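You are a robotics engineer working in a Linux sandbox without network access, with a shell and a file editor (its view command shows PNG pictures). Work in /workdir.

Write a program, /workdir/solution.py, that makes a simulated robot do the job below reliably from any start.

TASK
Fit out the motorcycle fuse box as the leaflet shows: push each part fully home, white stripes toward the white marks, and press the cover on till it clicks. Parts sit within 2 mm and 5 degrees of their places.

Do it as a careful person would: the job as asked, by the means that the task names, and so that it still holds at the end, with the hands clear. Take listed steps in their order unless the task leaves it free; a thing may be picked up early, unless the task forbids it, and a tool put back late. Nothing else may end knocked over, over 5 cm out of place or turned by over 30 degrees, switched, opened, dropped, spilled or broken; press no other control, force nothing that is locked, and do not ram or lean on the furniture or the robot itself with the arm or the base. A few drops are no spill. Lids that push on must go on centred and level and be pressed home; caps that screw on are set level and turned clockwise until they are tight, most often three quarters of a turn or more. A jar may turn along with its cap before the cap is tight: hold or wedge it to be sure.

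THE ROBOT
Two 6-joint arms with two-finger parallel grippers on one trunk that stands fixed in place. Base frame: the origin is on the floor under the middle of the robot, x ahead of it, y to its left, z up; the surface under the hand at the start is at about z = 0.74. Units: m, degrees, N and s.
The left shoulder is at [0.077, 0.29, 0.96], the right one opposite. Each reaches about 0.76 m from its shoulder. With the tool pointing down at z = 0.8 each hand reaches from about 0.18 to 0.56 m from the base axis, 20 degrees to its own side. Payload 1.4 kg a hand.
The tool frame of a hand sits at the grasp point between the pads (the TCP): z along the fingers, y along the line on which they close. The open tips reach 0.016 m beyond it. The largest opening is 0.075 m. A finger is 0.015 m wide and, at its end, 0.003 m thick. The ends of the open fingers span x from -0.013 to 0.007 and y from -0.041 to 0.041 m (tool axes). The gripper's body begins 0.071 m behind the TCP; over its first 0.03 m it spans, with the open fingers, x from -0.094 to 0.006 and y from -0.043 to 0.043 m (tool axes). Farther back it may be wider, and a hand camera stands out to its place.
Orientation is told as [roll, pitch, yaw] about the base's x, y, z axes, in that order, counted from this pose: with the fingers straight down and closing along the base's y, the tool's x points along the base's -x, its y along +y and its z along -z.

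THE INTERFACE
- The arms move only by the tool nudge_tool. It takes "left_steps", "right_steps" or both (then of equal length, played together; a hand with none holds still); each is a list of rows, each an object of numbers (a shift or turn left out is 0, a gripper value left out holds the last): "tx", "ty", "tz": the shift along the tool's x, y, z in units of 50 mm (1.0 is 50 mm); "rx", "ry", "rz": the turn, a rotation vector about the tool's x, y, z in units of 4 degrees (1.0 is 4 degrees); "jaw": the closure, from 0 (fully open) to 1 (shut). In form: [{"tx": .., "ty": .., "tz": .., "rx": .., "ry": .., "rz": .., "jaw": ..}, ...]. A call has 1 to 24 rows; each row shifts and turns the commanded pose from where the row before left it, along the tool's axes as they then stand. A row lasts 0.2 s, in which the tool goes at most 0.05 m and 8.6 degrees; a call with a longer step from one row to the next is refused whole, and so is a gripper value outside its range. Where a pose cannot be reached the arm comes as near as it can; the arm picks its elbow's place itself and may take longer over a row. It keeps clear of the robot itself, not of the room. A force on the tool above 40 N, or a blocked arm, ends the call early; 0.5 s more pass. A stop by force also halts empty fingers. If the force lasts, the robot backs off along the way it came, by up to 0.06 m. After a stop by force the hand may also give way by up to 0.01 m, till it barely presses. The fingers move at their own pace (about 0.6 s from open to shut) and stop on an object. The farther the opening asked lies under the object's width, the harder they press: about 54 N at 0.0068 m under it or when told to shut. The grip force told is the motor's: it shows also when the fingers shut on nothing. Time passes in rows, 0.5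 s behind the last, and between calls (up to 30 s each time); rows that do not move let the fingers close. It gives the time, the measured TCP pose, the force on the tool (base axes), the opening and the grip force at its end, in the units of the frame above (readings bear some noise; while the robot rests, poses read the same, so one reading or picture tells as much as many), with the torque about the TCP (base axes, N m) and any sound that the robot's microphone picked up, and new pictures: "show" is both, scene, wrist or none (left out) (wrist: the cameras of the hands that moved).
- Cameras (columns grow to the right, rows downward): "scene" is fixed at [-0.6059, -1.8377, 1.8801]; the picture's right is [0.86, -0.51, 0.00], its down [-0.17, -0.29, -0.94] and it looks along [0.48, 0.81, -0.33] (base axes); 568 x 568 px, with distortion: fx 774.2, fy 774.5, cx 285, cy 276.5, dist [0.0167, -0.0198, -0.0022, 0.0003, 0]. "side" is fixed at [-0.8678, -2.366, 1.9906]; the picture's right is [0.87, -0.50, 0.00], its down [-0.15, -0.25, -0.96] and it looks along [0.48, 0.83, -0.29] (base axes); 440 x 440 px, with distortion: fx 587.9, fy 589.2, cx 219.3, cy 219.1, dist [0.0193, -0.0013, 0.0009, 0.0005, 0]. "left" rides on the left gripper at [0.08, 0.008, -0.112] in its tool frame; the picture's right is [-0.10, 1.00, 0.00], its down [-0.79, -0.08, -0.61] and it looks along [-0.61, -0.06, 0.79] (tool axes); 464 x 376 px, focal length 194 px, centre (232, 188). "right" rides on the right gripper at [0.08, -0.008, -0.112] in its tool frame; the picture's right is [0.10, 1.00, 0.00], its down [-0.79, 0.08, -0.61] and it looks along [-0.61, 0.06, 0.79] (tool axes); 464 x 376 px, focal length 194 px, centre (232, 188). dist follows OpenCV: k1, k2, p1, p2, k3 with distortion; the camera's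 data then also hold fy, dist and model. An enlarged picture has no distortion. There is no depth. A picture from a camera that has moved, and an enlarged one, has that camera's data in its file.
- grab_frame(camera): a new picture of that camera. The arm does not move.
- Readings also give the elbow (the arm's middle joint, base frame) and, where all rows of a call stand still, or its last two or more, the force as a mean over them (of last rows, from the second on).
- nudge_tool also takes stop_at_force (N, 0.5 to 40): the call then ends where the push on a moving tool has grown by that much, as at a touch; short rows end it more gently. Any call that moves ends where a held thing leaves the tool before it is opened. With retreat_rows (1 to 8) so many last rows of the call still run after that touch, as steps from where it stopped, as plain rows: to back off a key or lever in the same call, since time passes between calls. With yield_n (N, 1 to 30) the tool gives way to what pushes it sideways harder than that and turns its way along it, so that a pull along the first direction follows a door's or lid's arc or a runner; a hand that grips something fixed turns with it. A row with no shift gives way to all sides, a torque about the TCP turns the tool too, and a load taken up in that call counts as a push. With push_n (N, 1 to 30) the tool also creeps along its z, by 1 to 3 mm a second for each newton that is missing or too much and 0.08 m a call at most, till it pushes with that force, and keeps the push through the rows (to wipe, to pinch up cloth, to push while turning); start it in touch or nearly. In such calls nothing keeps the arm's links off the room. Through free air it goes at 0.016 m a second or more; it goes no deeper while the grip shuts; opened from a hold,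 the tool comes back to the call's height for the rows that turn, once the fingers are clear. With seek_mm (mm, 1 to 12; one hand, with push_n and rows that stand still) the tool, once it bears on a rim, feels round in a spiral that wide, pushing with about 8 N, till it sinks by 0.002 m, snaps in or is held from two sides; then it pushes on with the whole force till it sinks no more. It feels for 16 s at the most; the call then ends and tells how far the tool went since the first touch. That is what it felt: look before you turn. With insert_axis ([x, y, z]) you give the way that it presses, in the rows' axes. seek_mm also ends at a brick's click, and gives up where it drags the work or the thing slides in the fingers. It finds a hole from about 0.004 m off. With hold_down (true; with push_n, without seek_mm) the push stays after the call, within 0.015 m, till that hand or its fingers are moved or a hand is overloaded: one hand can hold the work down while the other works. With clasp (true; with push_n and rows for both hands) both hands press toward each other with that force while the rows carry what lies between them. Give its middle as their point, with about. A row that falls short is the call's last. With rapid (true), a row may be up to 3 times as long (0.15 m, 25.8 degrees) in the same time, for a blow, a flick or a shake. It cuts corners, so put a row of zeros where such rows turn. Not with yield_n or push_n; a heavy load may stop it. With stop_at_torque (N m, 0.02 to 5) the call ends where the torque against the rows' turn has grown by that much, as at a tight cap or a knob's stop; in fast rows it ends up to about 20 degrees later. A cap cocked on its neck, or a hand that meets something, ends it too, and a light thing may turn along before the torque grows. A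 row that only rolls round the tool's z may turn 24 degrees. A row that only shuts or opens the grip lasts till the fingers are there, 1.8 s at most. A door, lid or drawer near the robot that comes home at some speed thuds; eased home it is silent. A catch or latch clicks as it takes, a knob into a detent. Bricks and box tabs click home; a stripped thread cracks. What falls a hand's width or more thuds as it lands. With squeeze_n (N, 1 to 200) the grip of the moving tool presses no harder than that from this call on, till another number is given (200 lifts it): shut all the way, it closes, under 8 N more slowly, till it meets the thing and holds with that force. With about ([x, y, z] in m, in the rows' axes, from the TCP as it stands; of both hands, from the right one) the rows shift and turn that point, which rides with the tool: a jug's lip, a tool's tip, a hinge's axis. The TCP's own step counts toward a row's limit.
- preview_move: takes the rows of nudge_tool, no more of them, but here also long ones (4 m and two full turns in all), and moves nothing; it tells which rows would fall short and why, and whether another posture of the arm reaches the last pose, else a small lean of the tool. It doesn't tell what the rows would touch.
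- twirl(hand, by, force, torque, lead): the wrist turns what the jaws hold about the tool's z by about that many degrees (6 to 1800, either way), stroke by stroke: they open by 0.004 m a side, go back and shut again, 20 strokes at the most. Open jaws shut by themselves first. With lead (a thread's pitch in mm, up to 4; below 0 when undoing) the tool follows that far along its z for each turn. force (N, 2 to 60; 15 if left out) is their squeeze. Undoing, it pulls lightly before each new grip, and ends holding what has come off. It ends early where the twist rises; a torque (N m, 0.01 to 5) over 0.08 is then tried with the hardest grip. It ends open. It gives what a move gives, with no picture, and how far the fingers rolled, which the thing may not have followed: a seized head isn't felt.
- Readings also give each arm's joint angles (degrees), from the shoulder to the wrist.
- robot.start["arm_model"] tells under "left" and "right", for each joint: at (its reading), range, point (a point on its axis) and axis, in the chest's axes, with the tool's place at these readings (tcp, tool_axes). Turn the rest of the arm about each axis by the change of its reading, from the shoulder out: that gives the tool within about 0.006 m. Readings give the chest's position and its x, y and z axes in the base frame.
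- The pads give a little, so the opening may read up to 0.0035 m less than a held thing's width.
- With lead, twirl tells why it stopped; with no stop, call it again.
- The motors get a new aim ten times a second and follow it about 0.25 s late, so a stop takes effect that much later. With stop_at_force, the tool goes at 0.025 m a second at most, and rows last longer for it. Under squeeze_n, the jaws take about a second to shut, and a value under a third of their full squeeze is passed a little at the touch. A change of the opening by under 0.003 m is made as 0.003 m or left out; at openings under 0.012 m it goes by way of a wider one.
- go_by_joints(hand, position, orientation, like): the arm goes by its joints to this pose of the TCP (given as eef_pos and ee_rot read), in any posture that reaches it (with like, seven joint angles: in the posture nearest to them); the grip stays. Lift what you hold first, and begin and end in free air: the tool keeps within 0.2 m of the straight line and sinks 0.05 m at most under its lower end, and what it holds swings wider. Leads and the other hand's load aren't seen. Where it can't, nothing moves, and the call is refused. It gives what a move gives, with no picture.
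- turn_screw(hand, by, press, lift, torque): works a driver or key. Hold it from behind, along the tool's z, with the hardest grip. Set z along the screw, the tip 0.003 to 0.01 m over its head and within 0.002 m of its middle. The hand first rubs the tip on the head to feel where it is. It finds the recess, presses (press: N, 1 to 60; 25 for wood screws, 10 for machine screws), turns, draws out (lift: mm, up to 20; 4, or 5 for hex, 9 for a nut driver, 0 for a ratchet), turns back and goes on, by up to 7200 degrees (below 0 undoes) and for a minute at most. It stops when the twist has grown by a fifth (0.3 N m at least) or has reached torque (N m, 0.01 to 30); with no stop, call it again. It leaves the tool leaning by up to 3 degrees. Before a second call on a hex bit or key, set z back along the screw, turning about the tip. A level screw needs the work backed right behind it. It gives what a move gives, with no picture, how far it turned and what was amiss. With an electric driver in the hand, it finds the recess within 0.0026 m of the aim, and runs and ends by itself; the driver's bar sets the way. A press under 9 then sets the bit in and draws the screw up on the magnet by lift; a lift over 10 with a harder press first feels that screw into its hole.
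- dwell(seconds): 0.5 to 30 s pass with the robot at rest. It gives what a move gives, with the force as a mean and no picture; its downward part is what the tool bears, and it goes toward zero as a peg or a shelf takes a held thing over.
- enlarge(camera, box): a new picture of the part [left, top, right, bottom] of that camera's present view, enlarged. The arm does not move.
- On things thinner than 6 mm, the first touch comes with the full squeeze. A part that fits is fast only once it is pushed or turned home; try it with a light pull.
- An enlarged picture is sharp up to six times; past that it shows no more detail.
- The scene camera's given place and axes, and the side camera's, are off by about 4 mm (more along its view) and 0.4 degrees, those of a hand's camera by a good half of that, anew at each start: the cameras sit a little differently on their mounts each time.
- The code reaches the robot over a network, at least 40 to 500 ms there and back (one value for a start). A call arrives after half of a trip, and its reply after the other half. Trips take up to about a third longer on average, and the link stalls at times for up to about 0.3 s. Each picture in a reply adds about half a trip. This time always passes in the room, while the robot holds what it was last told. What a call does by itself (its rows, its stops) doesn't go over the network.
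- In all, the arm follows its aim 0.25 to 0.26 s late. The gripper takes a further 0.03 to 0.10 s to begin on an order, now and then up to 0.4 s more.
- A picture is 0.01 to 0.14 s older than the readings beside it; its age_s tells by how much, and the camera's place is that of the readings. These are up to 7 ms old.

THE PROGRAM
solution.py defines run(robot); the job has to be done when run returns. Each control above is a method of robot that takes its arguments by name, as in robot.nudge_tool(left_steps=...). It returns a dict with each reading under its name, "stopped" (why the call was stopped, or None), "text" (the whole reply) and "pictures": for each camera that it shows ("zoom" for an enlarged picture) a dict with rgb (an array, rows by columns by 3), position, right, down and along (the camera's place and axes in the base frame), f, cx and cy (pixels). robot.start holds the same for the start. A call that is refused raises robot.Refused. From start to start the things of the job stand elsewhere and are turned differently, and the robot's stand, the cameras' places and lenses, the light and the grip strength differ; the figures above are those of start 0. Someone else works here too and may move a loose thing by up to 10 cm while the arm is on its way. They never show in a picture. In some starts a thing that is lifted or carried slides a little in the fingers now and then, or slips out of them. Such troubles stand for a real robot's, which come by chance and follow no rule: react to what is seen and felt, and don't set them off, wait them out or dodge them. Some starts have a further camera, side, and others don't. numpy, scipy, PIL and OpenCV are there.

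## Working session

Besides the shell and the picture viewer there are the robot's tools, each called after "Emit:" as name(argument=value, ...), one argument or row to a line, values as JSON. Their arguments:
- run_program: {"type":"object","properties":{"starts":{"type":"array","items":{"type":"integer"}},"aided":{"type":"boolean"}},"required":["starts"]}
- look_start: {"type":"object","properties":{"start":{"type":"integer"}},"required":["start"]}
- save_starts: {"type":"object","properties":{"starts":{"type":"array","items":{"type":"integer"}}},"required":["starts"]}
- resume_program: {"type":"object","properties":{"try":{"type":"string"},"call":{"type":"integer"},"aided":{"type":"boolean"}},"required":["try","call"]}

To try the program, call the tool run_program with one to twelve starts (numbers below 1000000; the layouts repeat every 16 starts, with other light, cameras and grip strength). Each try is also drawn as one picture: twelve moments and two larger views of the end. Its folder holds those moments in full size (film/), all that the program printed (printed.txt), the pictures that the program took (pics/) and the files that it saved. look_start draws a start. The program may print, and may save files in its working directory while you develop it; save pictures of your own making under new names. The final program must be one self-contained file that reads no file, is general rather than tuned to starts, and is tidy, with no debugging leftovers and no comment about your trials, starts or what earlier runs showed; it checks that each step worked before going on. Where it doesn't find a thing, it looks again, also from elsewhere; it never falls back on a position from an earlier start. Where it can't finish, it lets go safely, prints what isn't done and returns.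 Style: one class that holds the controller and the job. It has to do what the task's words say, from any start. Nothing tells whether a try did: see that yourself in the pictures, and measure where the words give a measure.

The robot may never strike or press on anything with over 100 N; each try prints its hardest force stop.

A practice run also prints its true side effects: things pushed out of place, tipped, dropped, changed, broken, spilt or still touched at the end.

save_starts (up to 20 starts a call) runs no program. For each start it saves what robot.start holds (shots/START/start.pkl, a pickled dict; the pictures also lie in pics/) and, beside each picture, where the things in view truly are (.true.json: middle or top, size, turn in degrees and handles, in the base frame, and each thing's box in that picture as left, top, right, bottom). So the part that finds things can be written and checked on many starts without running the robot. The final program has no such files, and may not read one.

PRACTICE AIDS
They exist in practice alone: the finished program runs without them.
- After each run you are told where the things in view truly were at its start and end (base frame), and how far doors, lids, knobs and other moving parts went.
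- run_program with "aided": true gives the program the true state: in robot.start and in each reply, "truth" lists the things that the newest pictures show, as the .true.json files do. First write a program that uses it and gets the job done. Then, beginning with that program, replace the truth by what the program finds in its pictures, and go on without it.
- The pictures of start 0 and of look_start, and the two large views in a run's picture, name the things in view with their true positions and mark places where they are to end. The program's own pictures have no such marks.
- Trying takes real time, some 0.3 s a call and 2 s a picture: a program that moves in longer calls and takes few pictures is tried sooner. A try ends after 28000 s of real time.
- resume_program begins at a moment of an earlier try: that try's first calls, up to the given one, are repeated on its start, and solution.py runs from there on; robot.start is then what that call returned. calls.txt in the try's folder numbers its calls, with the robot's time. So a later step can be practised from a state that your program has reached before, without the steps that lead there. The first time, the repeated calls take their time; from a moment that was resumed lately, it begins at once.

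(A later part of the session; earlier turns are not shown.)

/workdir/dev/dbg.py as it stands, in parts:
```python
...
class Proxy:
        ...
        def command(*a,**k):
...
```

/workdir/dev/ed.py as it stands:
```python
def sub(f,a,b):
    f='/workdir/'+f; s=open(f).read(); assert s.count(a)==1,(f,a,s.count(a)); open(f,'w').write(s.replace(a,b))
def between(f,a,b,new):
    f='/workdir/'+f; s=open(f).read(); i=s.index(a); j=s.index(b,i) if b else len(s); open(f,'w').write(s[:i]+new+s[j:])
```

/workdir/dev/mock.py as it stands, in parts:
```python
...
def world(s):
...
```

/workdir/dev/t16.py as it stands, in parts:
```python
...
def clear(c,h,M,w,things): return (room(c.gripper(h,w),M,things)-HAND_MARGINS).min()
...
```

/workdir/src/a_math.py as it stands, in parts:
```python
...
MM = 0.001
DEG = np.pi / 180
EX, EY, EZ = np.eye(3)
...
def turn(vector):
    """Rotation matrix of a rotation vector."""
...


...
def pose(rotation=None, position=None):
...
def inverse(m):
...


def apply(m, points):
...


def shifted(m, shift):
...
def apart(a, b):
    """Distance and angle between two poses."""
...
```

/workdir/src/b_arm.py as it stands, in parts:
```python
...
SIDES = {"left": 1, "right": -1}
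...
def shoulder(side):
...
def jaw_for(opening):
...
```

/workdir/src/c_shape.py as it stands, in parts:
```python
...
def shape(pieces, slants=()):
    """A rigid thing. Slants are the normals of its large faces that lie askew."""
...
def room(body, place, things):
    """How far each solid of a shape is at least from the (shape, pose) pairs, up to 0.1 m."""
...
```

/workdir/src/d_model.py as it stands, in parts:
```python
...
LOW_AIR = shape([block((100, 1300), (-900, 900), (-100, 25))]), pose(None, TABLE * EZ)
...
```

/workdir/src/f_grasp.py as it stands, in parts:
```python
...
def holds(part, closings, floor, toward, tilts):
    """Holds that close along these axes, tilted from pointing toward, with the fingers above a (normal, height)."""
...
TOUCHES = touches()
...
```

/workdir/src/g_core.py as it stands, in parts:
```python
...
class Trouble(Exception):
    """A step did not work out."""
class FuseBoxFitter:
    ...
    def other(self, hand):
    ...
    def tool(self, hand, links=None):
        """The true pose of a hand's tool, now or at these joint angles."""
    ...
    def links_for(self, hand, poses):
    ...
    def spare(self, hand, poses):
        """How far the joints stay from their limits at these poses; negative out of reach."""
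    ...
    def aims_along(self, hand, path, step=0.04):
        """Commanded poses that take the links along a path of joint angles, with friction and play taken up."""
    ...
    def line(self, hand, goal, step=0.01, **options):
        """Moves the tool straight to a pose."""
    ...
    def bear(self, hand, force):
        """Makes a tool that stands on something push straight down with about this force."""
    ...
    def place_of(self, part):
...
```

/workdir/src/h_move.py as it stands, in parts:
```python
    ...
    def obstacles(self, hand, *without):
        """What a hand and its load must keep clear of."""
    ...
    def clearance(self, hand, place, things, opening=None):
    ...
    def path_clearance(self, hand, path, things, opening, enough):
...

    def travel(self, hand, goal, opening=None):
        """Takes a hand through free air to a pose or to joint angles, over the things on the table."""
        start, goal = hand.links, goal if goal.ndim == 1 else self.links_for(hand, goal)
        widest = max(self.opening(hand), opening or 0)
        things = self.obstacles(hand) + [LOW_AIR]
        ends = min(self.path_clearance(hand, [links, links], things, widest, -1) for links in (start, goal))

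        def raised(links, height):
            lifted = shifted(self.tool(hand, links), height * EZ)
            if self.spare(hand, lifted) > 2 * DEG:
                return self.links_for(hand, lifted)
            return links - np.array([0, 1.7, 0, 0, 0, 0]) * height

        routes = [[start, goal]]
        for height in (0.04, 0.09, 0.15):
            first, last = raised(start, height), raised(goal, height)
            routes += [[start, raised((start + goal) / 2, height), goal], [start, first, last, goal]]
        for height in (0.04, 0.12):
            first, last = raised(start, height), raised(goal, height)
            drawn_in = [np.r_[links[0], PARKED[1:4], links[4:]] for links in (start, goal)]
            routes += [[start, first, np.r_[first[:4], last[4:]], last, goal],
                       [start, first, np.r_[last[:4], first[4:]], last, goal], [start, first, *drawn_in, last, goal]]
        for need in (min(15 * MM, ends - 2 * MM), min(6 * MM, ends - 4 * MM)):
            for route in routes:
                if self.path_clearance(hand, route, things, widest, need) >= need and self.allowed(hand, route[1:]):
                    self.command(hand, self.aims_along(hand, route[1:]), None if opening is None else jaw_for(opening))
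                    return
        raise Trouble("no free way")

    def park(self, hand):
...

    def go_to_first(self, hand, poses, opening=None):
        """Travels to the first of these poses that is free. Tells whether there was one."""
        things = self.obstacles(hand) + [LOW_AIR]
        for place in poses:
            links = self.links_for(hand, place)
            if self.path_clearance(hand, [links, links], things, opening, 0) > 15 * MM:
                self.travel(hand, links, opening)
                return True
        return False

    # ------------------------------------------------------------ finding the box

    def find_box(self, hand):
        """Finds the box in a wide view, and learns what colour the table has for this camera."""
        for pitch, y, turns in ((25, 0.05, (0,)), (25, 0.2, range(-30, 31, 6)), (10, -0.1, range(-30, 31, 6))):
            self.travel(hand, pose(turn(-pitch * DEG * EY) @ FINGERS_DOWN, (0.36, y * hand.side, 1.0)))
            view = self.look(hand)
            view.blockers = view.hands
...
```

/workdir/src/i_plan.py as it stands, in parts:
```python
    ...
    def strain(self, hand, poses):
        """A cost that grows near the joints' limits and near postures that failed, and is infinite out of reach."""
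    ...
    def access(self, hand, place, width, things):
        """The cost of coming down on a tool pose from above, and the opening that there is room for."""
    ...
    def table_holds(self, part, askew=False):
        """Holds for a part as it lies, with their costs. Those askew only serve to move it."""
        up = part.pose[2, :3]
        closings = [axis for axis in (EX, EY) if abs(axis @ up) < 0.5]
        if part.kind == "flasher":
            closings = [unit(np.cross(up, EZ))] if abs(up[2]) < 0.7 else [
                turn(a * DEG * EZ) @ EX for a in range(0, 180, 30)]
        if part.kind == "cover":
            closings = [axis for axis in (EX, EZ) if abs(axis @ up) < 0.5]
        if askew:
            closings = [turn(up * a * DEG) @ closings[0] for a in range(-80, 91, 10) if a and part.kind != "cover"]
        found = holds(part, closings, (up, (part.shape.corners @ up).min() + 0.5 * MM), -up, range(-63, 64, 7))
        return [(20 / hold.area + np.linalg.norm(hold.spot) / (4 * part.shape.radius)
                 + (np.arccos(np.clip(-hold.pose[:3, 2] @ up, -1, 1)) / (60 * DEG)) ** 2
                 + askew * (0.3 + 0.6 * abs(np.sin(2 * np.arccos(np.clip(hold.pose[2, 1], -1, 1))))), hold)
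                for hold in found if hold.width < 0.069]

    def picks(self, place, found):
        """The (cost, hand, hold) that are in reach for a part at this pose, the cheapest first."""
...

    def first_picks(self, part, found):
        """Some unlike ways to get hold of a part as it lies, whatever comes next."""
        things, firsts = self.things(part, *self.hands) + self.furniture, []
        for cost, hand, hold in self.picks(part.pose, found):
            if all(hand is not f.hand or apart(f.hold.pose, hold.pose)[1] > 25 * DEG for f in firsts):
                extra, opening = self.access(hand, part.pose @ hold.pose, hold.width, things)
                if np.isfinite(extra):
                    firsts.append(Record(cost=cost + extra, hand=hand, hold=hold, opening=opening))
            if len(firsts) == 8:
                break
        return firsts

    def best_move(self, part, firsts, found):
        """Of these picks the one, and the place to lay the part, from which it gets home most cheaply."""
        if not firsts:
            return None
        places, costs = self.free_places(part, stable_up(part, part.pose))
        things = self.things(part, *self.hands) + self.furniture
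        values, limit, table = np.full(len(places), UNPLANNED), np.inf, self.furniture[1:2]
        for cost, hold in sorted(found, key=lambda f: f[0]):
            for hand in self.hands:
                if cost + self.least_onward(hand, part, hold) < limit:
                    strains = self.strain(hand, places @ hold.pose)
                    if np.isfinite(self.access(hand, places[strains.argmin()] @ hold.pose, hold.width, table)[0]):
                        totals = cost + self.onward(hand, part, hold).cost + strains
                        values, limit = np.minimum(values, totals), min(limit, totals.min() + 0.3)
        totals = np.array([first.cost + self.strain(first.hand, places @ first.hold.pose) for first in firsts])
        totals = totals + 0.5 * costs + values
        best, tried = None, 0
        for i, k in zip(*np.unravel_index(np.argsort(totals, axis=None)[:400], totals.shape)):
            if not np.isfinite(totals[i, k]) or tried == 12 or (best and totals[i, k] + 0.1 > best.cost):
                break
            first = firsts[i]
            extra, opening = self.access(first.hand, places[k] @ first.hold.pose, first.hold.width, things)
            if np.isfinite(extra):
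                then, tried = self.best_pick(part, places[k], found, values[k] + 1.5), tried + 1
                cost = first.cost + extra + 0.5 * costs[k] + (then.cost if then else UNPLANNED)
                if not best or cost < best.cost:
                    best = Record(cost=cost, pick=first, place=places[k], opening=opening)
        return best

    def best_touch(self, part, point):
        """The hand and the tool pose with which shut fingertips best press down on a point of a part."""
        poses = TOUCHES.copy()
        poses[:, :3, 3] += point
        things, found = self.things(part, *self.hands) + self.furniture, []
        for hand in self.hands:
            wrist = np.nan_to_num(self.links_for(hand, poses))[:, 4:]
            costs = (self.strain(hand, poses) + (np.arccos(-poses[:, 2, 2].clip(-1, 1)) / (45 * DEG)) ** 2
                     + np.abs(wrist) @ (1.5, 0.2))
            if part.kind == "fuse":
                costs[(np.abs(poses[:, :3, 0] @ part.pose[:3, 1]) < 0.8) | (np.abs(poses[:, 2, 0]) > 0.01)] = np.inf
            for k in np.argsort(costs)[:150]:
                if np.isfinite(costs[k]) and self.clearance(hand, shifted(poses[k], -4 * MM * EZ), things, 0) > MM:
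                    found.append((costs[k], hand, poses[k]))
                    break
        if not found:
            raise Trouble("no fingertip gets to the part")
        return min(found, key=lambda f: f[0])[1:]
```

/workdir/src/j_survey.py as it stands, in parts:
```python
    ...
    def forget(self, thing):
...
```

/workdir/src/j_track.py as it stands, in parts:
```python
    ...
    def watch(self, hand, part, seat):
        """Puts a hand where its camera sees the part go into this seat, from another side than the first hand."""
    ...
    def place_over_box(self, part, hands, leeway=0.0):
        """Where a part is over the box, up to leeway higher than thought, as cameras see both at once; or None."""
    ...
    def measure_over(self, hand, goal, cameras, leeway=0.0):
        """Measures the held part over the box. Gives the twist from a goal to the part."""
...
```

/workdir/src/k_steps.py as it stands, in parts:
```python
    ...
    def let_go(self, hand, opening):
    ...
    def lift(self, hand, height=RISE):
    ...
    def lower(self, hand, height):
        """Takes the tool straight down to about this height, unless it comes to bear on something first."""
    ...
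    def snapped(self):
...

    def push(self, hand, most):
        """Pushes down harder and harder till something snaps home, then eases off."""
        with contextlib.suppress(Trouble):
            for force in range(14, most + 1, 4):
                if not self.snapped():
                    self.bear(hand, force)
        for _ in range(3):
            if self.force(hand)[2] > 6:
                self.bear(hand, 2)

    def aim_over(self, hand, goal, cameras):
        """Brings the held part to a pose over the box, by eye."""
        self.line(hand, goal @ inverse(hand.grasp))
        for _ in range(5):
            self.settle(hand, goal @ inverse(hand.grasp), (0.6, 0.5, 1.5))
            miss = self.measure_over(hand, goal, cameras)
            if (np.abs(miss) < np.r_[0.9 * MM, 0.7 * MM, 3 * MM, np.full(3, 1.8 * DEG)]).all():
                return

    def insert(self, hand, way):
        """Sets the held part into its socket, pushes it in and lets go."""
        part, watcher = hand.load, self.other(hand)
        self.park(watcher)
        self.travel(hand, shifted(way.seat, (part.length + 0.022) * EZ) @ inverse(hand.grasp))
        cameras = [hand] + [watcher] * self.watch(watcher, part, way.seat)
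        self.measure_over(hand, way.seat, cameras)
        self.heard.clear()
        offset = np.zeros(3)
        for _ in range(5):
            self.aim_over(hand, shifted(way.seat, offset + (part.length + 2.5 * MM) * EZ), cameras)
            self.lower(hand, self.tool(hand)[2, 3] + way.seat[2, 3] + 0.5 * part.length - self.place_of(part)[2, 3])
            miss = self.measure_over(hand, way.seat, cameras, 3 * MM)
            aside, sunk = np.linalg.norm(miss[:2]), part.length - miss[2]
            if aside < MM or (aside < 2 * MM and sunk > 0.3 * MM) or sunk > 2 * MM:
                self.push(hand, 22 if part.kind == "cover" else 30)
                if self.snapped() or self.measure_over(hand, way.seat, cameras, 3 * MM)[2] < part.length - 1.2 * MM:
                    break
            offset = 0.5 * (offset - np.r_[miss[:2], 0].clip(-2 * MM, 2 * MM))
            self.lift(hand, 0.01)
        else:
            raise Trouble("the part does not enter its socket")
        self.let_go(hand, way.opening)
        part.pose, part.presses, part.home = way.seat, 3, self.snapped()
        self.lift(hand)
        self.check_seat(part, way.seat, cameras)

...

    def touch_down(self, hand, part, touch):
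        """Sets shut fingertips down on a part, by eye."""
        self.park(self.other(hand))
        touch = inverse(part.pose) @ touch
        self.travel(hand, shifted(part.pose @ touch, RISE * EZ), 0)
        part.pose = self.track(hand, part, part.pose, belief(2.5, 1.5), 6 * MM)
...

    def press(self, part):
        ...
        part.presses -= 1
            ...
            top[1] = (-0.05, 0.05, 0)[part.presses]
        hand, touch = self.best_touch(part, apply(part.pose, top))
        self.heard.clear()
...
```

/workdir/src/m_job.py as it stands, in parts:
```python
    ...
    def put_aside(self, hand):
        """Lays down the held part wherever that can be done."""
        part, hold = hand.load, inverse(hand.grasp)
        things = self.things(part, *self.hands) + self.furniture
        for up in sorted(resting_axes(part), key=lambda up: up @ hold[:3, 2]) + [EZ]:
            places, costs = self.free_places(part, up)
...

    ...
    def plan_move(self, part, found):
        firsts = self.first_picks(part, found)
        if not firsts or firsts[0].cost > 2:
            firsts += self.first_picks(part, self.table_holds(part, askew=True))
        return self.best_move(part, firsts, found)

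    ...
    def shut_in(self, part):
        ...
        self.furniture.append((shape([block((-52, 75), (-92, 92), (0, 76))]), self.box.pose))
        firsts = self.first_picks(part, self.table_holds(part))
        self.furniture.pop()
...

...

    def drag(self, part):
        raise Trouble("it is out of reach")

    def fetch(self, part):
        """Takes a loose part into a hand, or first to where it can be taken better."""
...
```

```bash
cd /workdir && python3 - <<'E'
import sys; sys.path.insert(0,'dev')
from ed import *
between('src/i_plan.py',"    def best_touch(",None,'''    def fingertip_poses(self, part, point):
        """Unlike (hand, tool pose) with which shut fingertips press down on a point of a part, the best first."""
        poses = TOUCHES.copy()
        poses[:, :3, 3] += point
        things, found = self.things(part, *self.hands) + self.furniture, []
        for hand in self.hands:
            wrist = np.nan_to_num(self.links_for(hand, poses))[:, 4:]
            costs = (self.strain(hand, poses) + (np.arccos(-poses[:, 2, 2].clip(-1, 1)) / (45 * DEG)) ** 2
                     + np.abs(wrist) @ (1.5, 0.2))
            own = []
            for k in np.argsort(costs)[:min(300, np.isfinite(costs).sum())]:
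                if (len(own) < 4 and all(apart(poses[k], place)[1] > 12 * DEG for _, _, place in own)
                        and self.clearance(hand, shifted(poses[k], -3 * MM * EZ), things, 0) > 0):
                    own.append((costs[k], hand, poses[k]))
            found += own
        return [(hand, place) for _, hand, place in sorted(found, key=lambda f: f[0])]

    def best_drag(self, part):
        """How to slide a part along the table with a fingertip, to where it can be picked up or is nearer."""
        found, best = self.table_holds(part) + self.table_holds(part, askew=True), None
        things = self.things(part, *self.hands) + self.furniture
        top = np.r_[apply(part.pose, part.middle)[:2], apply(part.pose, part.body)[:, 2].max()]
        touches = self.fingertip_poses(part, top)
        for length, way in itertools.product((0.03, 0.05, 0.08), range(90, 271, 15)):
            shift = length * turn(way * DEG * EZ) @ EX
            steps = np.linspace(0.3, 1.1, 5)[:, None] * shift
            if min(room(part.shape, shifted(part.pose, step + 4 * MM * EZ), things).min() for step in steps) < 2 * MM:
                continue
            for hand, touch in touches:
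                if all(self.spare(hand, shifted(touch, step)) > 0
                       and self.clearance(hand, shifted(touch, step), things, 0) > 0 for step in steps):
                    firsts = self.first_picks(part, shifted(part.pose, shift), found, 3)
                    distance = min(np.linalg.norm(top + shift - shoulder(side)) for side in SIDES.values())
                    cost = sum(([first.cost for first in firsts] + [5] * 3)[:3]) + 10 * distance + 10 * length
                    if not best or cost < best.cost:
                        best = Record(cost=cost, hand=hand, touch=touch, shift=shift)
                    break
        return best
''')
between('src/i_plan.py',"    def first_picks(","    def best_move(",'''    def first_picks(self, part, place, found, count=8):
        """Some unlike ways to get hold of a part at this pose, whatever comes next."""
        things, firsts = self.things(part, *self.hands) + self.furniture, []
        for cost, hand, hold in self.picks(place, found):
            if all(hand is not f.hand or apart(f.hold.pose, hold.pose)[1] > 25 * DEG for f in firsts):
                extra, opening = self.access(hand, place @ hold.pose, hold.width, things)
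                if np.isfinite(extra):
                    firsts.append(Record(cost=cost + extra, hand=hand, hold=hold, opening=opening))
            if len(firsts) == count:
                break
        return firsts

''')
sub('src/i_plan.py','''        found = holds(part, closings, (up, (part.shape.corners @ up).min() + 0.5 * MM), -up, range(-63, 64, 7))
''','''        tilts = [way * tilt for tilt in (7, 14, 21, 28, 35, 39, 43, 47, 51, 55, 60) for way in (1, -1)] + [0]
        found = holds(part, closings, (up, (part.shape.corners @ up).min() + 0.5 * MM), -up, tilts)
''')
sub('src/m_job.py','''        firsts = self.first_picks(part, found)
        if not firsts or firsts[0].cost > 2:
            firsts += self.first_picks(part, self.table_holds(part, askew=True))''','''        firsts = self.first_picks(part, part.pose, found)
        if not firsts or firsts[0].cost > 2:
            firsts += self.first_picks(part, part.pose, self.table_holds(part, askew=True))''')
sub('src/m_job.py',"firsts = self.first_picks(part, self.table_holds(part))","firsts = self.first_picks(part, part.pose, self.table_holds(part), 1)")
sub('src/m_job.py','''    def drag(self, part):
        raise Trouble("it is out of reach")

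''','')
between('src/k_steps.py',"    def push(","    def aim_over(",'''    def push(self, hand, forces=(14, 18, 22, 26, 30, 34, 38, 48)):
        """Pushes down harder and harder till something snaps home or the arm stops, then eases off."""
        with contextlib.suppress(Trouble):
            for force in forces:
                if not self.snapped():
                    self.bear(hand, force)
        for _ in range(3):
            if self.force(hand)[2] > 6:
                self.bear(hand, 2)

''')
between('src/k_steps.py',"    def insert(","    def touch_down(",'''    def enter(self, hand, seat, cameras):
        """Sets the held part into the mouth of its socket."""
        part, offset = hand.load, np.zeros(3)
        for _ in range(5):
            self.aim_over(hand, shifted(seat, offset + (part.length + 2.5 * MM) * EZ), cameras)
            self.lower(hand, self.tool(hand)[2, 3] + seat[2, 3] + 0.5 * part.length - self.place_of(part)[2, 3])
            miss = self.measure_over(hand, seat, cameras, 3 * MM)
            aside, sunk = np.linalg.norm(miss[:2]), part.length - miss[2]
            if aside < MM or (aside < 2 * MM and sunk > 0.3 * MM) or sunk > 2 * MM:
                return
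            offset = 0.5 * (offset - np.r_[miss[:2], 0].clip(-2 * MM, 2 * MM))
            self.lift(hand, 0.01)
        raise Trouble("it does not enter its socket")

    def insert(self, hand, way):
        """Pushes the held part into its socket and lets go. A fuse, which would tip over, is kept unless it is home."""
        part, watcher = hand.load, self.other(hand)
        self.park(watcher)
        self.travel(hand, shifted(way.seat, (part.length + 0.022) * EZ) @ inverse(hand.grasp))
        cameras = [hand] + [watcher] * self.watch(watcher, part, way.seat)
        self.measure_over(hand, way.seat, cameras)
        self.heard.clear()
        self.enter(hand, way.seat, cameras)
        if part.kind == "cover":
            self.push(hand, (14, 18, 22))
        else:
            self.push(hand)
        if not self.snapped():
            height = self.measure_over(hand, way.seat, cameras, 3 * MM)[2]
            if part.kind == "fuse" or height > part.length - 1.2 * MM:
                raise Trouble("it does not go down")
        self.let_go(hand, way.opening)
        part.pose, part.presses, part.home = way.seat, 3, self.snapped()
        self.lift(hand)
        self.check_seat(part, way.seat, cameras)

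    def check_seat(self, part, seat, cameras):
        """Looks how a part stands in its socket. It is home if it has snapped in and is not seen to stand high."""
        part.pose = seat
        place = self.place_over_box(part, cameras, 6 * MM)
        if place is not None and (not part.home or (len(cameras) > 1 and place[2, 3] - seat[2, 3] > 3 * MM)):
            part.pose, part.home = place, False
        if part.kind == "fuse":
            part.presses = 0

''')
between('src/k_steps.py',"        hand, touch = self.best_touch(",None,'''        touches = self.fingertip_poses(part, apply(part.pose, top))
        if not touches:
            raise Trouble("no fingertip gets to it")
        hand, touch = touches[0]
        self.heard.clear()
        self.touch_down(hand, part, touch)
        self.push(hand)
        part.home = self.snapped()
        self.lift(hand)
        self.check_seat(part, seat, [hand])

    def drag(self, part):
        """Slides a part that is too far away to be picked up along the table, under a fingertip."""
        plan = self.best_drag(part)
        if not plan:
            raise Trouble("it is out of reach")
        self.touch_down(plan.hand, part, plan.touch)
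        for _ in range(3):
            self.bear(plan.hand, 11)
            self.line(plan.hand, shifted(self.tool(plan.hand), 0.4 * plan.shift), 0.004)
        self.bear(plan.hand, 0)
        self.lift(plan.hand)
        part.pose = shifted(part.pose, plan.shift)
        self.forget(part)
''')
between('src/h_move.py',"    def go_to_first(","    # ------------------------------------------------------------ finding the box",'''    def go_to_first(self, hand, poses, opening=None):
        """Travels to the first of these poses that is free and has a free way. Tells whether there was one."""
        things, barred = self.obstacles(hand) + [LOW_AIR], []
        for place in poses:
            links = self.links_for(hand, place)
            if (all(np.abs(links - other).max() > 20 * DEG for other in barred)
                    and self.path_clearance(hand, [links, links], things, opening, 0) > 15 * MM):
                route = self.route(hand, links, opening)
                if route:
                    self.follow(hand, route, opening)
                    return True
                barred.append(links)
                if len(barred) == 4:
                    break
        return False

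''')
sub('src/h_move.py','''    def travel(self, hand, goal, opening=None):
        """Takes a hand through free air to a pose or to joint angles, over the things on the table."""
        start, goal = hand.links, goal if goal.ndim == 1 else self.links_for(hand, goal)
        widest = max(self.opening(hand), opening or 0)
''','''    def route(self, hand, goal, opening):
        """Joint angles on a way through free air to these, over the things on the table; or None."""
        start, widest = hand.links, max(self.opening(hand), opening or 0)
''')
sub('src/h_move.py','''                    self.command(hand, self.aims_along(hand, route[1:]), None if opening is None else jaw_for(opening))
                    return
        raise Trouble("no free way")
''','''                    return route[1:]
        return None

    def follow(self, hand, route, opening):
        self.command(hand, self.aims_along(hand, route), None if opening is None else jaw_for(opening))

    def travel(self, hand, goal, opening=None):
        """Takes a hand through free air to a pose or to joint angles."""
        goal = goal if goal.ndim == 1 else self.links_for(hand, goal)
        route = np.isfinite(goal).all() and self.route(hand, goal, opening)
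        if not route:
            raise Trouble("there is no free way")
        self.follow(hand, route, opening)
''')
sub('src/m_job.py','''        """Lays down the held part wherever that can be done."""
''','''        """Lays down the held part wherever that can be done."""
        if not hand.load:
            return
''')
E
cat > dev/t36.py <<'E'
from mock import *
for s in map(int,sys.argv[1:]):
    c=world(s); out=[]
    for p in sorted(filter(c.shut_in,c.parts),key=lambda p:p.pose[0,3]):
        o=p.name[:4]+str((p.pose[:2,3]*100).round().astype(int)); t=time.time()
        for k in range(3):
            m=c.plan_move(p,c.table_holds(p))
            if m: o+=' M%.1f(%.1f)'%(m.cost,m.pick.cost); p.pose=m.place; break
            d=c.best_drag(p)
            if not d: o+=' NONE'; break
            o+=' D%.0f %s%s p%d'%(d.cost,d.hand.name[0],(d.shift[:2]*100).round().astype(int),np.degrees(np.arccos(-d.touch[2,2]))); p.pose=shifted(p.pose,d.shift)
        out.append(o+' %ds'%(time.time()-t))
    print(s,*out,sep=' | ',flush=True)
E
export OMP_NUM_THREADS=1; (timeout 560 python3 dev/t36.py 0 1 2 3 4 5 6 7 > /tmp/a.txt 2>&1 &) ; timeout 560 python3 dev/t36.py 8 9 10 11 12 13 14 15 > /tmp/b.txt 2>&1; sleep 15; cat /tmp/a.txt /tmp/b.txt
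```

```text
0 | purp[ 67 -16] M5.2(2.1) 3s
1 | purp[59 49] M4.4(1.5) 4s | star[ 69 -20] M2.7(1.0) 1s | ligh[69  1] M3.9(1.8) 2s
2 | igni[ 74 -28] M4.6(1.3) 23s
3 | purp[69  3] M5.3(2.3) 3s | red [71  8] M6.0(3.0) 3s
4 | igni[ 68 -23] M4.3(1.1) 23s | flas[71 16] M2.8(1.1) 3s | purp[71  7] M5.7(2.7) 3s | blue[73 25] M5.6(2.5) 3s
5 | blue[66 14] M5.1(2.0) 3s
6 | purp[64 10] M4.9(1.9) 4s | oran[66 17] M4.9(1.8) 4s | ligh[ 73 -28] M3.5(1.7) 1s
7 | ligh[ 68 -10] M2.8(1.0) 1s | purp[69  6] M5.6(2.4) 4s
8 | diod[69 -9] M4.4(2.1) 11s
9 | blue[60 29] M4.0(1.0) 5s | oran[64 19] M5.0(1.9) 4s | flas[68 31] M2.7(1.0) 3s
10 | diod[70 11] M3.7(1.3) 11s | purp[75 17] D14 l[-8  2] p48 M5.0(1.9) 7s
11 | oran[68 20] M5.0(2.0) 4s | blue[68 12] M5.4(2.4) 4s | diod[68 -6] M4.4(1.8) 10s
12 | purp[65  9] M5.0(1.9) 4s | igni[ 66 -47] M3.3(0.9) 12s
13 | purp[67 -4] M6.6(3.6) 4s | ligh[77 -6] NONE 2s
14 | star[67 -2] M2.8(1.3) 2s
15 | oran[63 15] M4.8(1.8) 3s | igni[ 71 -21] M4.1(1.0) 10s
```

```bash
cd /workdir; ls; wc -l src/*.py; cat mk; ls runs | tail -8
```

```text
__pycache__
dev
mk
pics
runs
shots
solution.py
src
start0
    75 src/a_math.py
    79 src/b_arm.py
    90 src/c_shape.py
   113 src/d_model.py
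   203 src/e_edge.py
    69 src/e_paint.py
   124 src/f_grasp.py
   262 src/g_core.py
   161 src/h_move.py
   255 src/i_plan.py
   156 src/j_survey.py
   102 src/j_track.py
   196 src/k_steps.py
   189 src/m_job.py
  2074 total
#!/bin/bash
# ./mk [extra files]  -> solution.py
cat src/*.py "$@" > solution.py && python3 -m py_compile solution.py
027_start45
028_start49
028_start52
029_start49
030_start64
030_start72
031_start72
032_start72
```

```bash
cd /workdir; cat src/m_job.py
```

```text
    # ------------------------------------------------------------ getting out of trouble

    def withdraw(self, hand):
        """Takes a hand out of close quarters, upward or back along its fingers."""
        tool, things = self.tool(hand), self.obstacles(hand)

        def gap(place):
            load = room(hand.load.shape, place @ hand.grasp, things).min() if hand.load else 1.0
            return min(self.clearance(hand, place, things), load)

        if gap(tool) < 15 * MM:
            ways = [RISE * unit(way) for way in (EZ, -tool[:3, 2], EZ - tool[:3, 2])]
            ways = [way for way in ways if self.spare(hand, shifted(tool, way)) > -5 * DEG] or ways
            way = max(ways, key=lambda way: sum(gap(shifted(tool, share * way)) for share in (0.15, 0.3, 0.6, 1)))
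            self.line(hand, shifted(tool, way))

    def recover(self, part=None):
        """Frees the hands, and forgets what is in doubt about the part that was being worked on."""
        for hand in sorted(self.hands, key=lambda hand: hand.load is not None):
            self.shunned.append((hand, hand.links))
            if hand.load and not self.still_holds(hand):
                self.let_go(hand, self.opening(hand))
            with contextlib.suppress(Trouble):
                self.withdraw(hand)
        if part and not (part.home or part.presses or self.holder_of(part)):
            self.forget(part)

    def attempt(self, tries, step, *arguments, part=None):
        """Repeats a step, recovering from each trouble, till it goes through. Tells whether it did."""
        self.shunned = []
        for _ in range(tries):
            try:
                step(*arguments)
                return True
            except Trouble as trouble:
                print(f"{part.name if part else step.__name__}: {str(trouble)[:70]}")
                self.recover(part)
        return False

    def put_aside(self, hand):
        """Lays down the held part wherever that can be done."""
        if not hand.load:
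            return
        part, hold = hand.load, inverse(hand.grasp)
        things = self.things(part, *self.hands) + self.furniture
        for up in sorted(resting_axes(part), key=lambda up: up @ hold[:3, 2]) + [EZ]:
            places, costs = self.free_places(part, up)
            places[:, 2, 3] += 2 * MM
            costs = costs + self.strain(hand, places @ hold)
            for k in np.argsort(costs)[:20]:
                cost, opening = self.access(hand, places[k] @ hold, hand.width, things)
                if np.isfinite(cost):
                    self.lay_down(hand, places[k], opening)
                    self.forget(part)
                    return
        raise Trouble("there is no place to lay the part")

    # ------------------------------------------------------------ the job

    def learn_hand(self, hand):
        """Measures the errors of one arm and its camera."""
        self.park(self.other(hand))
        self.park(hand)
        self.find_fingers(hand)
        self.find_box(hand)
        self.calibrate(hand)
        if self.leaflet.pose is None:
            self.find_leaflet(hand)
            self.furniture.append((shape([block((203, 500), (-700, -220), (0, 230))]), self.box.pose))

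    def find(self, part):
        """Makes sure where a loose part lies now, and what lies round it."""
        near = part.last_seen if part.pose is None else np.r_[apply(part.pose, part.middle)[:2], TABLE]
        self.survey(self.box.pose[:3, 3] - 0.15 * EX if near is None else near, part)
        if part.pose is None:
            raise Trouble("it was not found")
        part.seat_holds = {}

    def plan_move(self, part, found):
        firsts = self.first_picks(part, part.pose, found)
        if not firsts or firsts[0].cost > 2:
            firsts += self.first_picks(part, part.pose, self.table_holds(part, askew=True))
        return self.best_move(part, firsts, found)

    def move(self, part, plan):
        """Takes a part to a better place on the table."""
        hand = plan.pick.hand
        part.moves += 1
        self.pick_up(part, plan.pick)
        if not is_askew(plan.pick.hold):
            self.check_grasp(hand)
        self.lay_down(hand, plan.place, plan.opening)
        if is_askew(plan.pick.hold):
            self.forget(part)

    def shut_in(self, part):
        """Whether a part lies where no hand gets hold of it once the box is filled."""
        if part.pose is None or part.pose[0, 3] < self.box.pose[0, 3]:
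            return False
        self.furniture.append((shape([block((-52, 75), (-92, 92), (0, 76))]), self.box.pose))
        firsts = self.first_picks(part, part.pose, self.table_holds(part), 1)
        self.furniture.pop()
        return not firsts

    def bring_out(self, part):
        """Brings a part from behind the box while that is still empty."""
        for _ in range(4):
            if self.holder_of(part):
                self.put_aside(self.holder_of(part))
            self.find(part)
            if not self.shut_in(part):
                return
            plan = self.plan_move(part, self.table_holds(part))
            if plan:
                self.move(part, plan)
            else:
                self.drag(part)

    def fetch(self, part):
        """Takes a loose part into a hand, or first to where it can be taken better."""
        self.find(part)
        found = self.table_holds(part)
        pick = self.best_pick(part, part.pose, found)
        plan = None if pick and pick.cost < 4 + 2 * part.moves else self.plan_move(part, found)
        if plan and (not pick or plan.cost < pick.cost):
            self.move(part, plan)
        elif pick:
            part.handings = 0
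            self.pick_up(part, pick)
        else:
            self.drag(part)

    def carry_on(self, hand):
        """Takes a held part a step further: into its socket, into the other hand, or back to the table."""
        part = hand.load
        if not self.check_grasp(hand):
            self.park(hand)
            if not self.check_grasp(hand):
                return self.put_aside(hand)
        hold = hold_at(part, inverse(hand.grasp), hand.width)
        way = self.seating(hand, part, hold)
        if way.cost > 2 + 2 * part.handings and part.handings < 4:
            way = self.onward(hand, part, hold)
        if not np.isfinite(way.cost):
            self.put_aside(hand)
        elif way.take:
            part.handings += 1
            self.hand_over(hand, way)
        else:
            self.insert(hand, way)

    def fit(self, part):
        """Gets a part home from wherever it is."""
        part.seat_holds = {}
        for _ in range(12):
            if part.home:
                return
            if self.holder_of(part):
                self.carry_on(self.holder_of(part))
            elif part.presses:
                self.press(part)
            else:
                self.fetch(part)
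        raise Trouble("it does not go home")

    def fit_all(self):
        """Fits the parts in the leaflet's order, and the cover only over a full set of fuses."""
        self.attempt(3, self.survey, self.box.pose[:3, 3] - 0.15 * EX)
        for part in sorted(filter(self.shut_in, self.parts), key=lambda part: part.pose[0, 3]):
            self.attempt(4, self.bring_out, part, part=part)
        for part in self.parts:
            if part.kind != "cover" or all(fuse.home for fuse in self.parts if fuse.kind == "fuse"):
                self.attempt(8, self.fit, part, part=part)
            for hand in self.hands:
                if hand.load:
                    self.attempt(3, self.put_aside, hand)

    def do_job(self):
        if all(self.attempt(3, self.learn_hand, hand) for hand in self.hands):
            self.fit_all()
        for hand in self.hands:
            self.attempt(3, self.park, hand)
        missing = [part.name for part in self.parts if not part.home]
        print("Not done: " + ", ".join(missing) if missing else "All parts are home and the cover is on.")


def run(robot):
    FuseBoxFitter(robot).do_job()
```

```bash
cd /workdir; cat src/k_steps.py
```

```text
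    # ------------------------------------------------------------ handling parts

    def close_on(self, hand, part, hold, place):
        """Shuts the fingers on a part at this pose, which squares it up between them."""
        self.grip(hand, 0, squeeze_n=20 if is_askew(hold) else SQUEEZE.get(part.kind, 200))
        width = self.opening(hand)
        if not (0.4 * hold.width if is_askew(hold) else hold.width - 4.5 * MM) < width < hold.width + 2.5 * MM:
            self.grip(hand, hold.width + 8 * MM)
            raise Trouble("the fingers missed the part")
        miss = twist_to(hold.pose, inverse(place) @ self.tool(hand))
        closing = hold.pose[:3, 1]
        miss = np.r_[miss[:3] - closing * (miss[:3] @ closing), closing * (miss[3:] @ closing)]
        hand.load, hand.grasp = part, inverse(nudged(hold.pose, miss))
        hand.width = width if is_askew(hold) else hold.width

    def let_go(self, hand, opening):
        if hand.load:
            hand.load.pose, hand.load = self.place_of(hand.load), None
        self.grip(hand, opening)

    def lift(self, hand, height=RISE):
        self.line(hand, shifted(self.tool(hand), height * EZ))

    def lower(self, hand, height):
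        """Takes the tool straight down to about this height, unless it comes to bear on something first."""
        for _ in range(3):
            drop = self.tool(hand)[2, 3] - height
            if (drop < 0.8 * MM or self.force(hand)[2] > 9
                    or self.line(hand, shifted(self.tool(hand), -drop * EZ), 0.002, stop_at_force=16)):
                return

    def come_down_on(self, part, pick):
        """Brings open fingers round a part on the table, by eye."""
        hand, hold = pick.hand, pick.hold
        self.park(self.other(hand))
        self.travel(hand, shifted(part.pose @ hold.pose, RISE * EZ), pick.opening)
        part.pose = self.track(hand, part, part.pose, belief((3, 3, 1.5), (1.5, 1.5, 6)), 7 * MM)
        self.line(hand, shifted(part.pose @ hold.pose, 0.016 * EZ), stop_at_force=20)
        part.pose = self.track(hand, part, part.pose, belief(1.2, (1, 1, 3)), 3 * MM)
        goal = part.pose @ hold.pose
        tips = apply(goal, self.gripper(hand).solids[0].points)[:, 2].min()
        on_table = tips < apply(part.pose, part.shape.corners)[:, 2].min() + 1.5 * MM
        self.settle(hand, shifted(goal, 10 * MM * EZ), (1, 1, 4))
        self.lower(hand, goal[2, 3] - 2 * MM * on_table)
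        if not on_table:
            self.settle(hand, goal, (1.2, 1.2, 1.8), 3)
        if self.tool(hand)[2, 3] > goal[2, 3] + 4 * MM:
            raise Trouble("the fingers came down on something")

    def pick_up(self, part, pick):
        self.come_down_on(part, pick)
        self.close_on(pick.hand, part, pick.hold, part.pose)
        self.lift(pick.hand)

    def hand_over(self, giver, way):
        part, taker, take = giver.load, self.other(giver), way.take
        self.park(taker)
        self.travel(giver, way.meeting @ inverse(giver.grasp))
        self.check_grasp(giver)
        self.travel(taker, drawn_back(self.place_of(part) @ take.pose, RISE), take.width + 0.010)
        if not self.allowed(taker, [self.links_for(taker, drawn_back(self.place_of(part) @ take.pose, -4 * MM))]):
            raise Trouble("the arms would meet")
        place = self.track(taker, part, self.place_of(part), belief(2, 2), 7 * MM)
        giver.grasp = inverse(self.tool(giver)) @ place
        self.line(taker, drawn_back(place @ take.pose, 0.018))
        place = self.track(taker, part, self.place_of(part), belief(1.2, 1.5), 3 * MM, sure=False)
        giver.grasp = inverse(self.tool(giver)) @ place
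        self.line(taker, place @ take.pose, stop_at_force=18)
        for _ in range(2):
            self.settle(taker, self.place_of(part) @ take.pose, 1.0, 3)
        self.close_on(taker, part, take, self.place_of(part))
        giver.load = None
        self.grip(giver, giver.width + 8 * MM)
        self.line(giver, drawn_back(self.tool(giver), RISE))

    def lay_down(self, hand, place, opening):
        goal = place @ inverse(hand.grasp)
        self.park(self.other(hand))
        self.travel(hand, shifted(goal, RISE * EZ))
        self.line(hand, shifted(goal, 8 * MM * EZ), stop_at_force=16)
        self.lower(hand, goal[2, 3] - MM)
        part = hand.load
        self.let_go(hand, opening)
        part.pose = place
        self.lift(hand)

    def snapped(self):
        return any("snap" in sound or "click" in sound for sound in self.heard)

    def push(self, hand, forces=(14, 18, 22, 26, 30, 34, 38, 48)):
        """Pushes down harder and harder till something snaps home or the arm stops, then eases off."""
        with contextlib.suppress(Trouble):
            for force in forces:
                if not self.snapped():
                    self.bear(hand, force)
        for _ in range(3):
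            if self.force(hand)[2] > 6:
                self.bear(hand, 2)

    def aim_over(self, hand, goal, cameras):
        """Brings the held part to a pose over the box, by eye."""
        self.line(hand, goal @ inverse(hand.grasp))
        for _ in range(5):
            self.settle(hand, goal @ inverse(hand.grasp), (0.6, 0.5, 1.5))
            miss = self.measure_over(hand, goal, cameras)
            if (np.abs(miss) < np.r_[0.9 * MM, 0.7 * MM, 3 * MM, np.full(3, 1.8 * DEG)]).all():
                return

    def enter(self, hand, seat, cameras):
        """Sets the held part into the mouth of its socket."""
        part, offset = hand.load, np.zeros(3)
        for _ in range(5):
            self.aim_over(hand, shifted(seat, offset + (part.length + 2.5 * MM) * EZ), cameras)
            self.lower(hand, self.tool(hand)[2, 3] + seat[2, 3] + 0.5 * part.length - self.place_of(part)[2, 3])
            miss = self.measure_over(hand, seat, cameras, 3 * MM)
            aside, sunk = np.linalg.norm(miss[:2]), part.length - miss[2]
            if aside < MM or (aside < 2 * MM and sunk > 0.3 * MM) or sunk > 2 * MM:
                return
            offset = 0.5 * (offset - np.r_[miss[:2], 0].clip(-2 * MM, 2 * MM))
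            self.lift(hand, 0.01)
        raise Trouble("it does not enter its socket")

    def insert(self, hand, way):
        """Pushes the held part into its socket and lets go. A fuse, which would tip over, is kept unless it is home."""
        part, watcher = hand.load, self.other(hand)
        self.park(watcher)
        self.travel(hand, shifted(way.seat, (part.length + 0.022) * EZ) @ inverse(hand.grasp))
        cameras = [hand] + [watcher] * self.watch(watcher, part, way.seat)
        self.measure_over(hand, way.seat, cameras)
        self.heard.clear()
        self.enter(hand, way.seat, cameras)
        if part.kind == "cover":
            self.push(hand, (14, 18, 22))
        else:
            self.push(hand)
        if not self.snapped():
            height = self.measure_over(hand, way.seat, cameras, 3 * MM)[2]
            if part.kind == "fuse" or height > part.length - 1.2 * MM:
                raise Trouble("it does not go down")
        self.let_go(hand, way.opening)
        part.pose, part.presses, part.home = way.seat, 3, self.snapped()
        self.lift(hand)
        self.check_seat(part, way.seat, cameras)

    def check_seat(self, part, seat, cameras):
        """Looks how a part stands in its socket. It is home if it has snapped in and is not seen to stand high."""
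        part.pose = seat
        place = self.place_over_box(part, cameras, 6 * MM)
        if place is not None and (not part.home or (len(cameras) > 1 and place[2, 3] - seat[2, 3] > 3 * MM)):
            part.pose, part.home = place, False
        if part.kind == "fuse":
            part.presses = 0

    def touch_down(self, hand, part, touch):
        """Sets shut fingertips down on a part, by eye."""
        self.park(self.other(hand))
        touch = inverse(part.pose) @ touch
        self.travel(hand, shifted(part.pose @ touch, RISE * EZ), 0)
        part.pose = self.track(hand, part, part.pose, belief(2.5, 1.5), 6 * MM)
        self.line(hand, shifted(part.pose @ touch, 0.012 * EZ), stop_at_force=20)
        part.pose = self.track(hand, part, part.pose, belief(1.2, 1), 3 * MM, sure=False)
        self.settle(hand, shifted(part.pose @ touch, 5 * MM * EZ), (1.2, 1, 2.5))
        self.lower(hand, (part.pose @ touch)[2, 3] - 3 * MM)

    def press(self, part):
        """Presses a part that stands in its socket home with a fingertip."""
        part.presses -= 1
        seat = min((self.box.pose @ seat for seat in seats_of(part)), key=lambda seat: apart(seat, part.pose)[1])
        top = np.array([0, 0, part.body[:, 2].max()])
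        if part.kind == "cover":
            top[1] = (-0.05, 0.05, 0)[part.presses]
        touches = self.fingertip_poses(part, apply(part.pose, top))
        if not touches:
            raise Trouble("no fingertip gets to it")
        hand, touch = touches[0]
        self.heard.clear()
        self.touch_down(hand, part, touch)
        self.push(hand)
        part.home = self.snapped()
        self.lift(hand)
        self.check_seat(part, seat, [hand])

    def drag(self, part):
        """Slides a part that is too far away to be picked up along the table, under a fingertip."""
        plan = self.best_drag(part)
        if not plan:
            raise Trouble("it is out of reach")
        self.touch_down(plan.hand, part, plan.touch)
        for _ in range(3):
            self.bear(plan.hand, 11)
            self.line(plan.hand, shifted(self.tool(plan.hand), 0.4 * plan.shift), 0.004)
        self.bear(plan.hand, 0)
        self.lift(plan.hand)
        part.pose = shifted(part.pose, plan.shift)
        self.forget(part)
```

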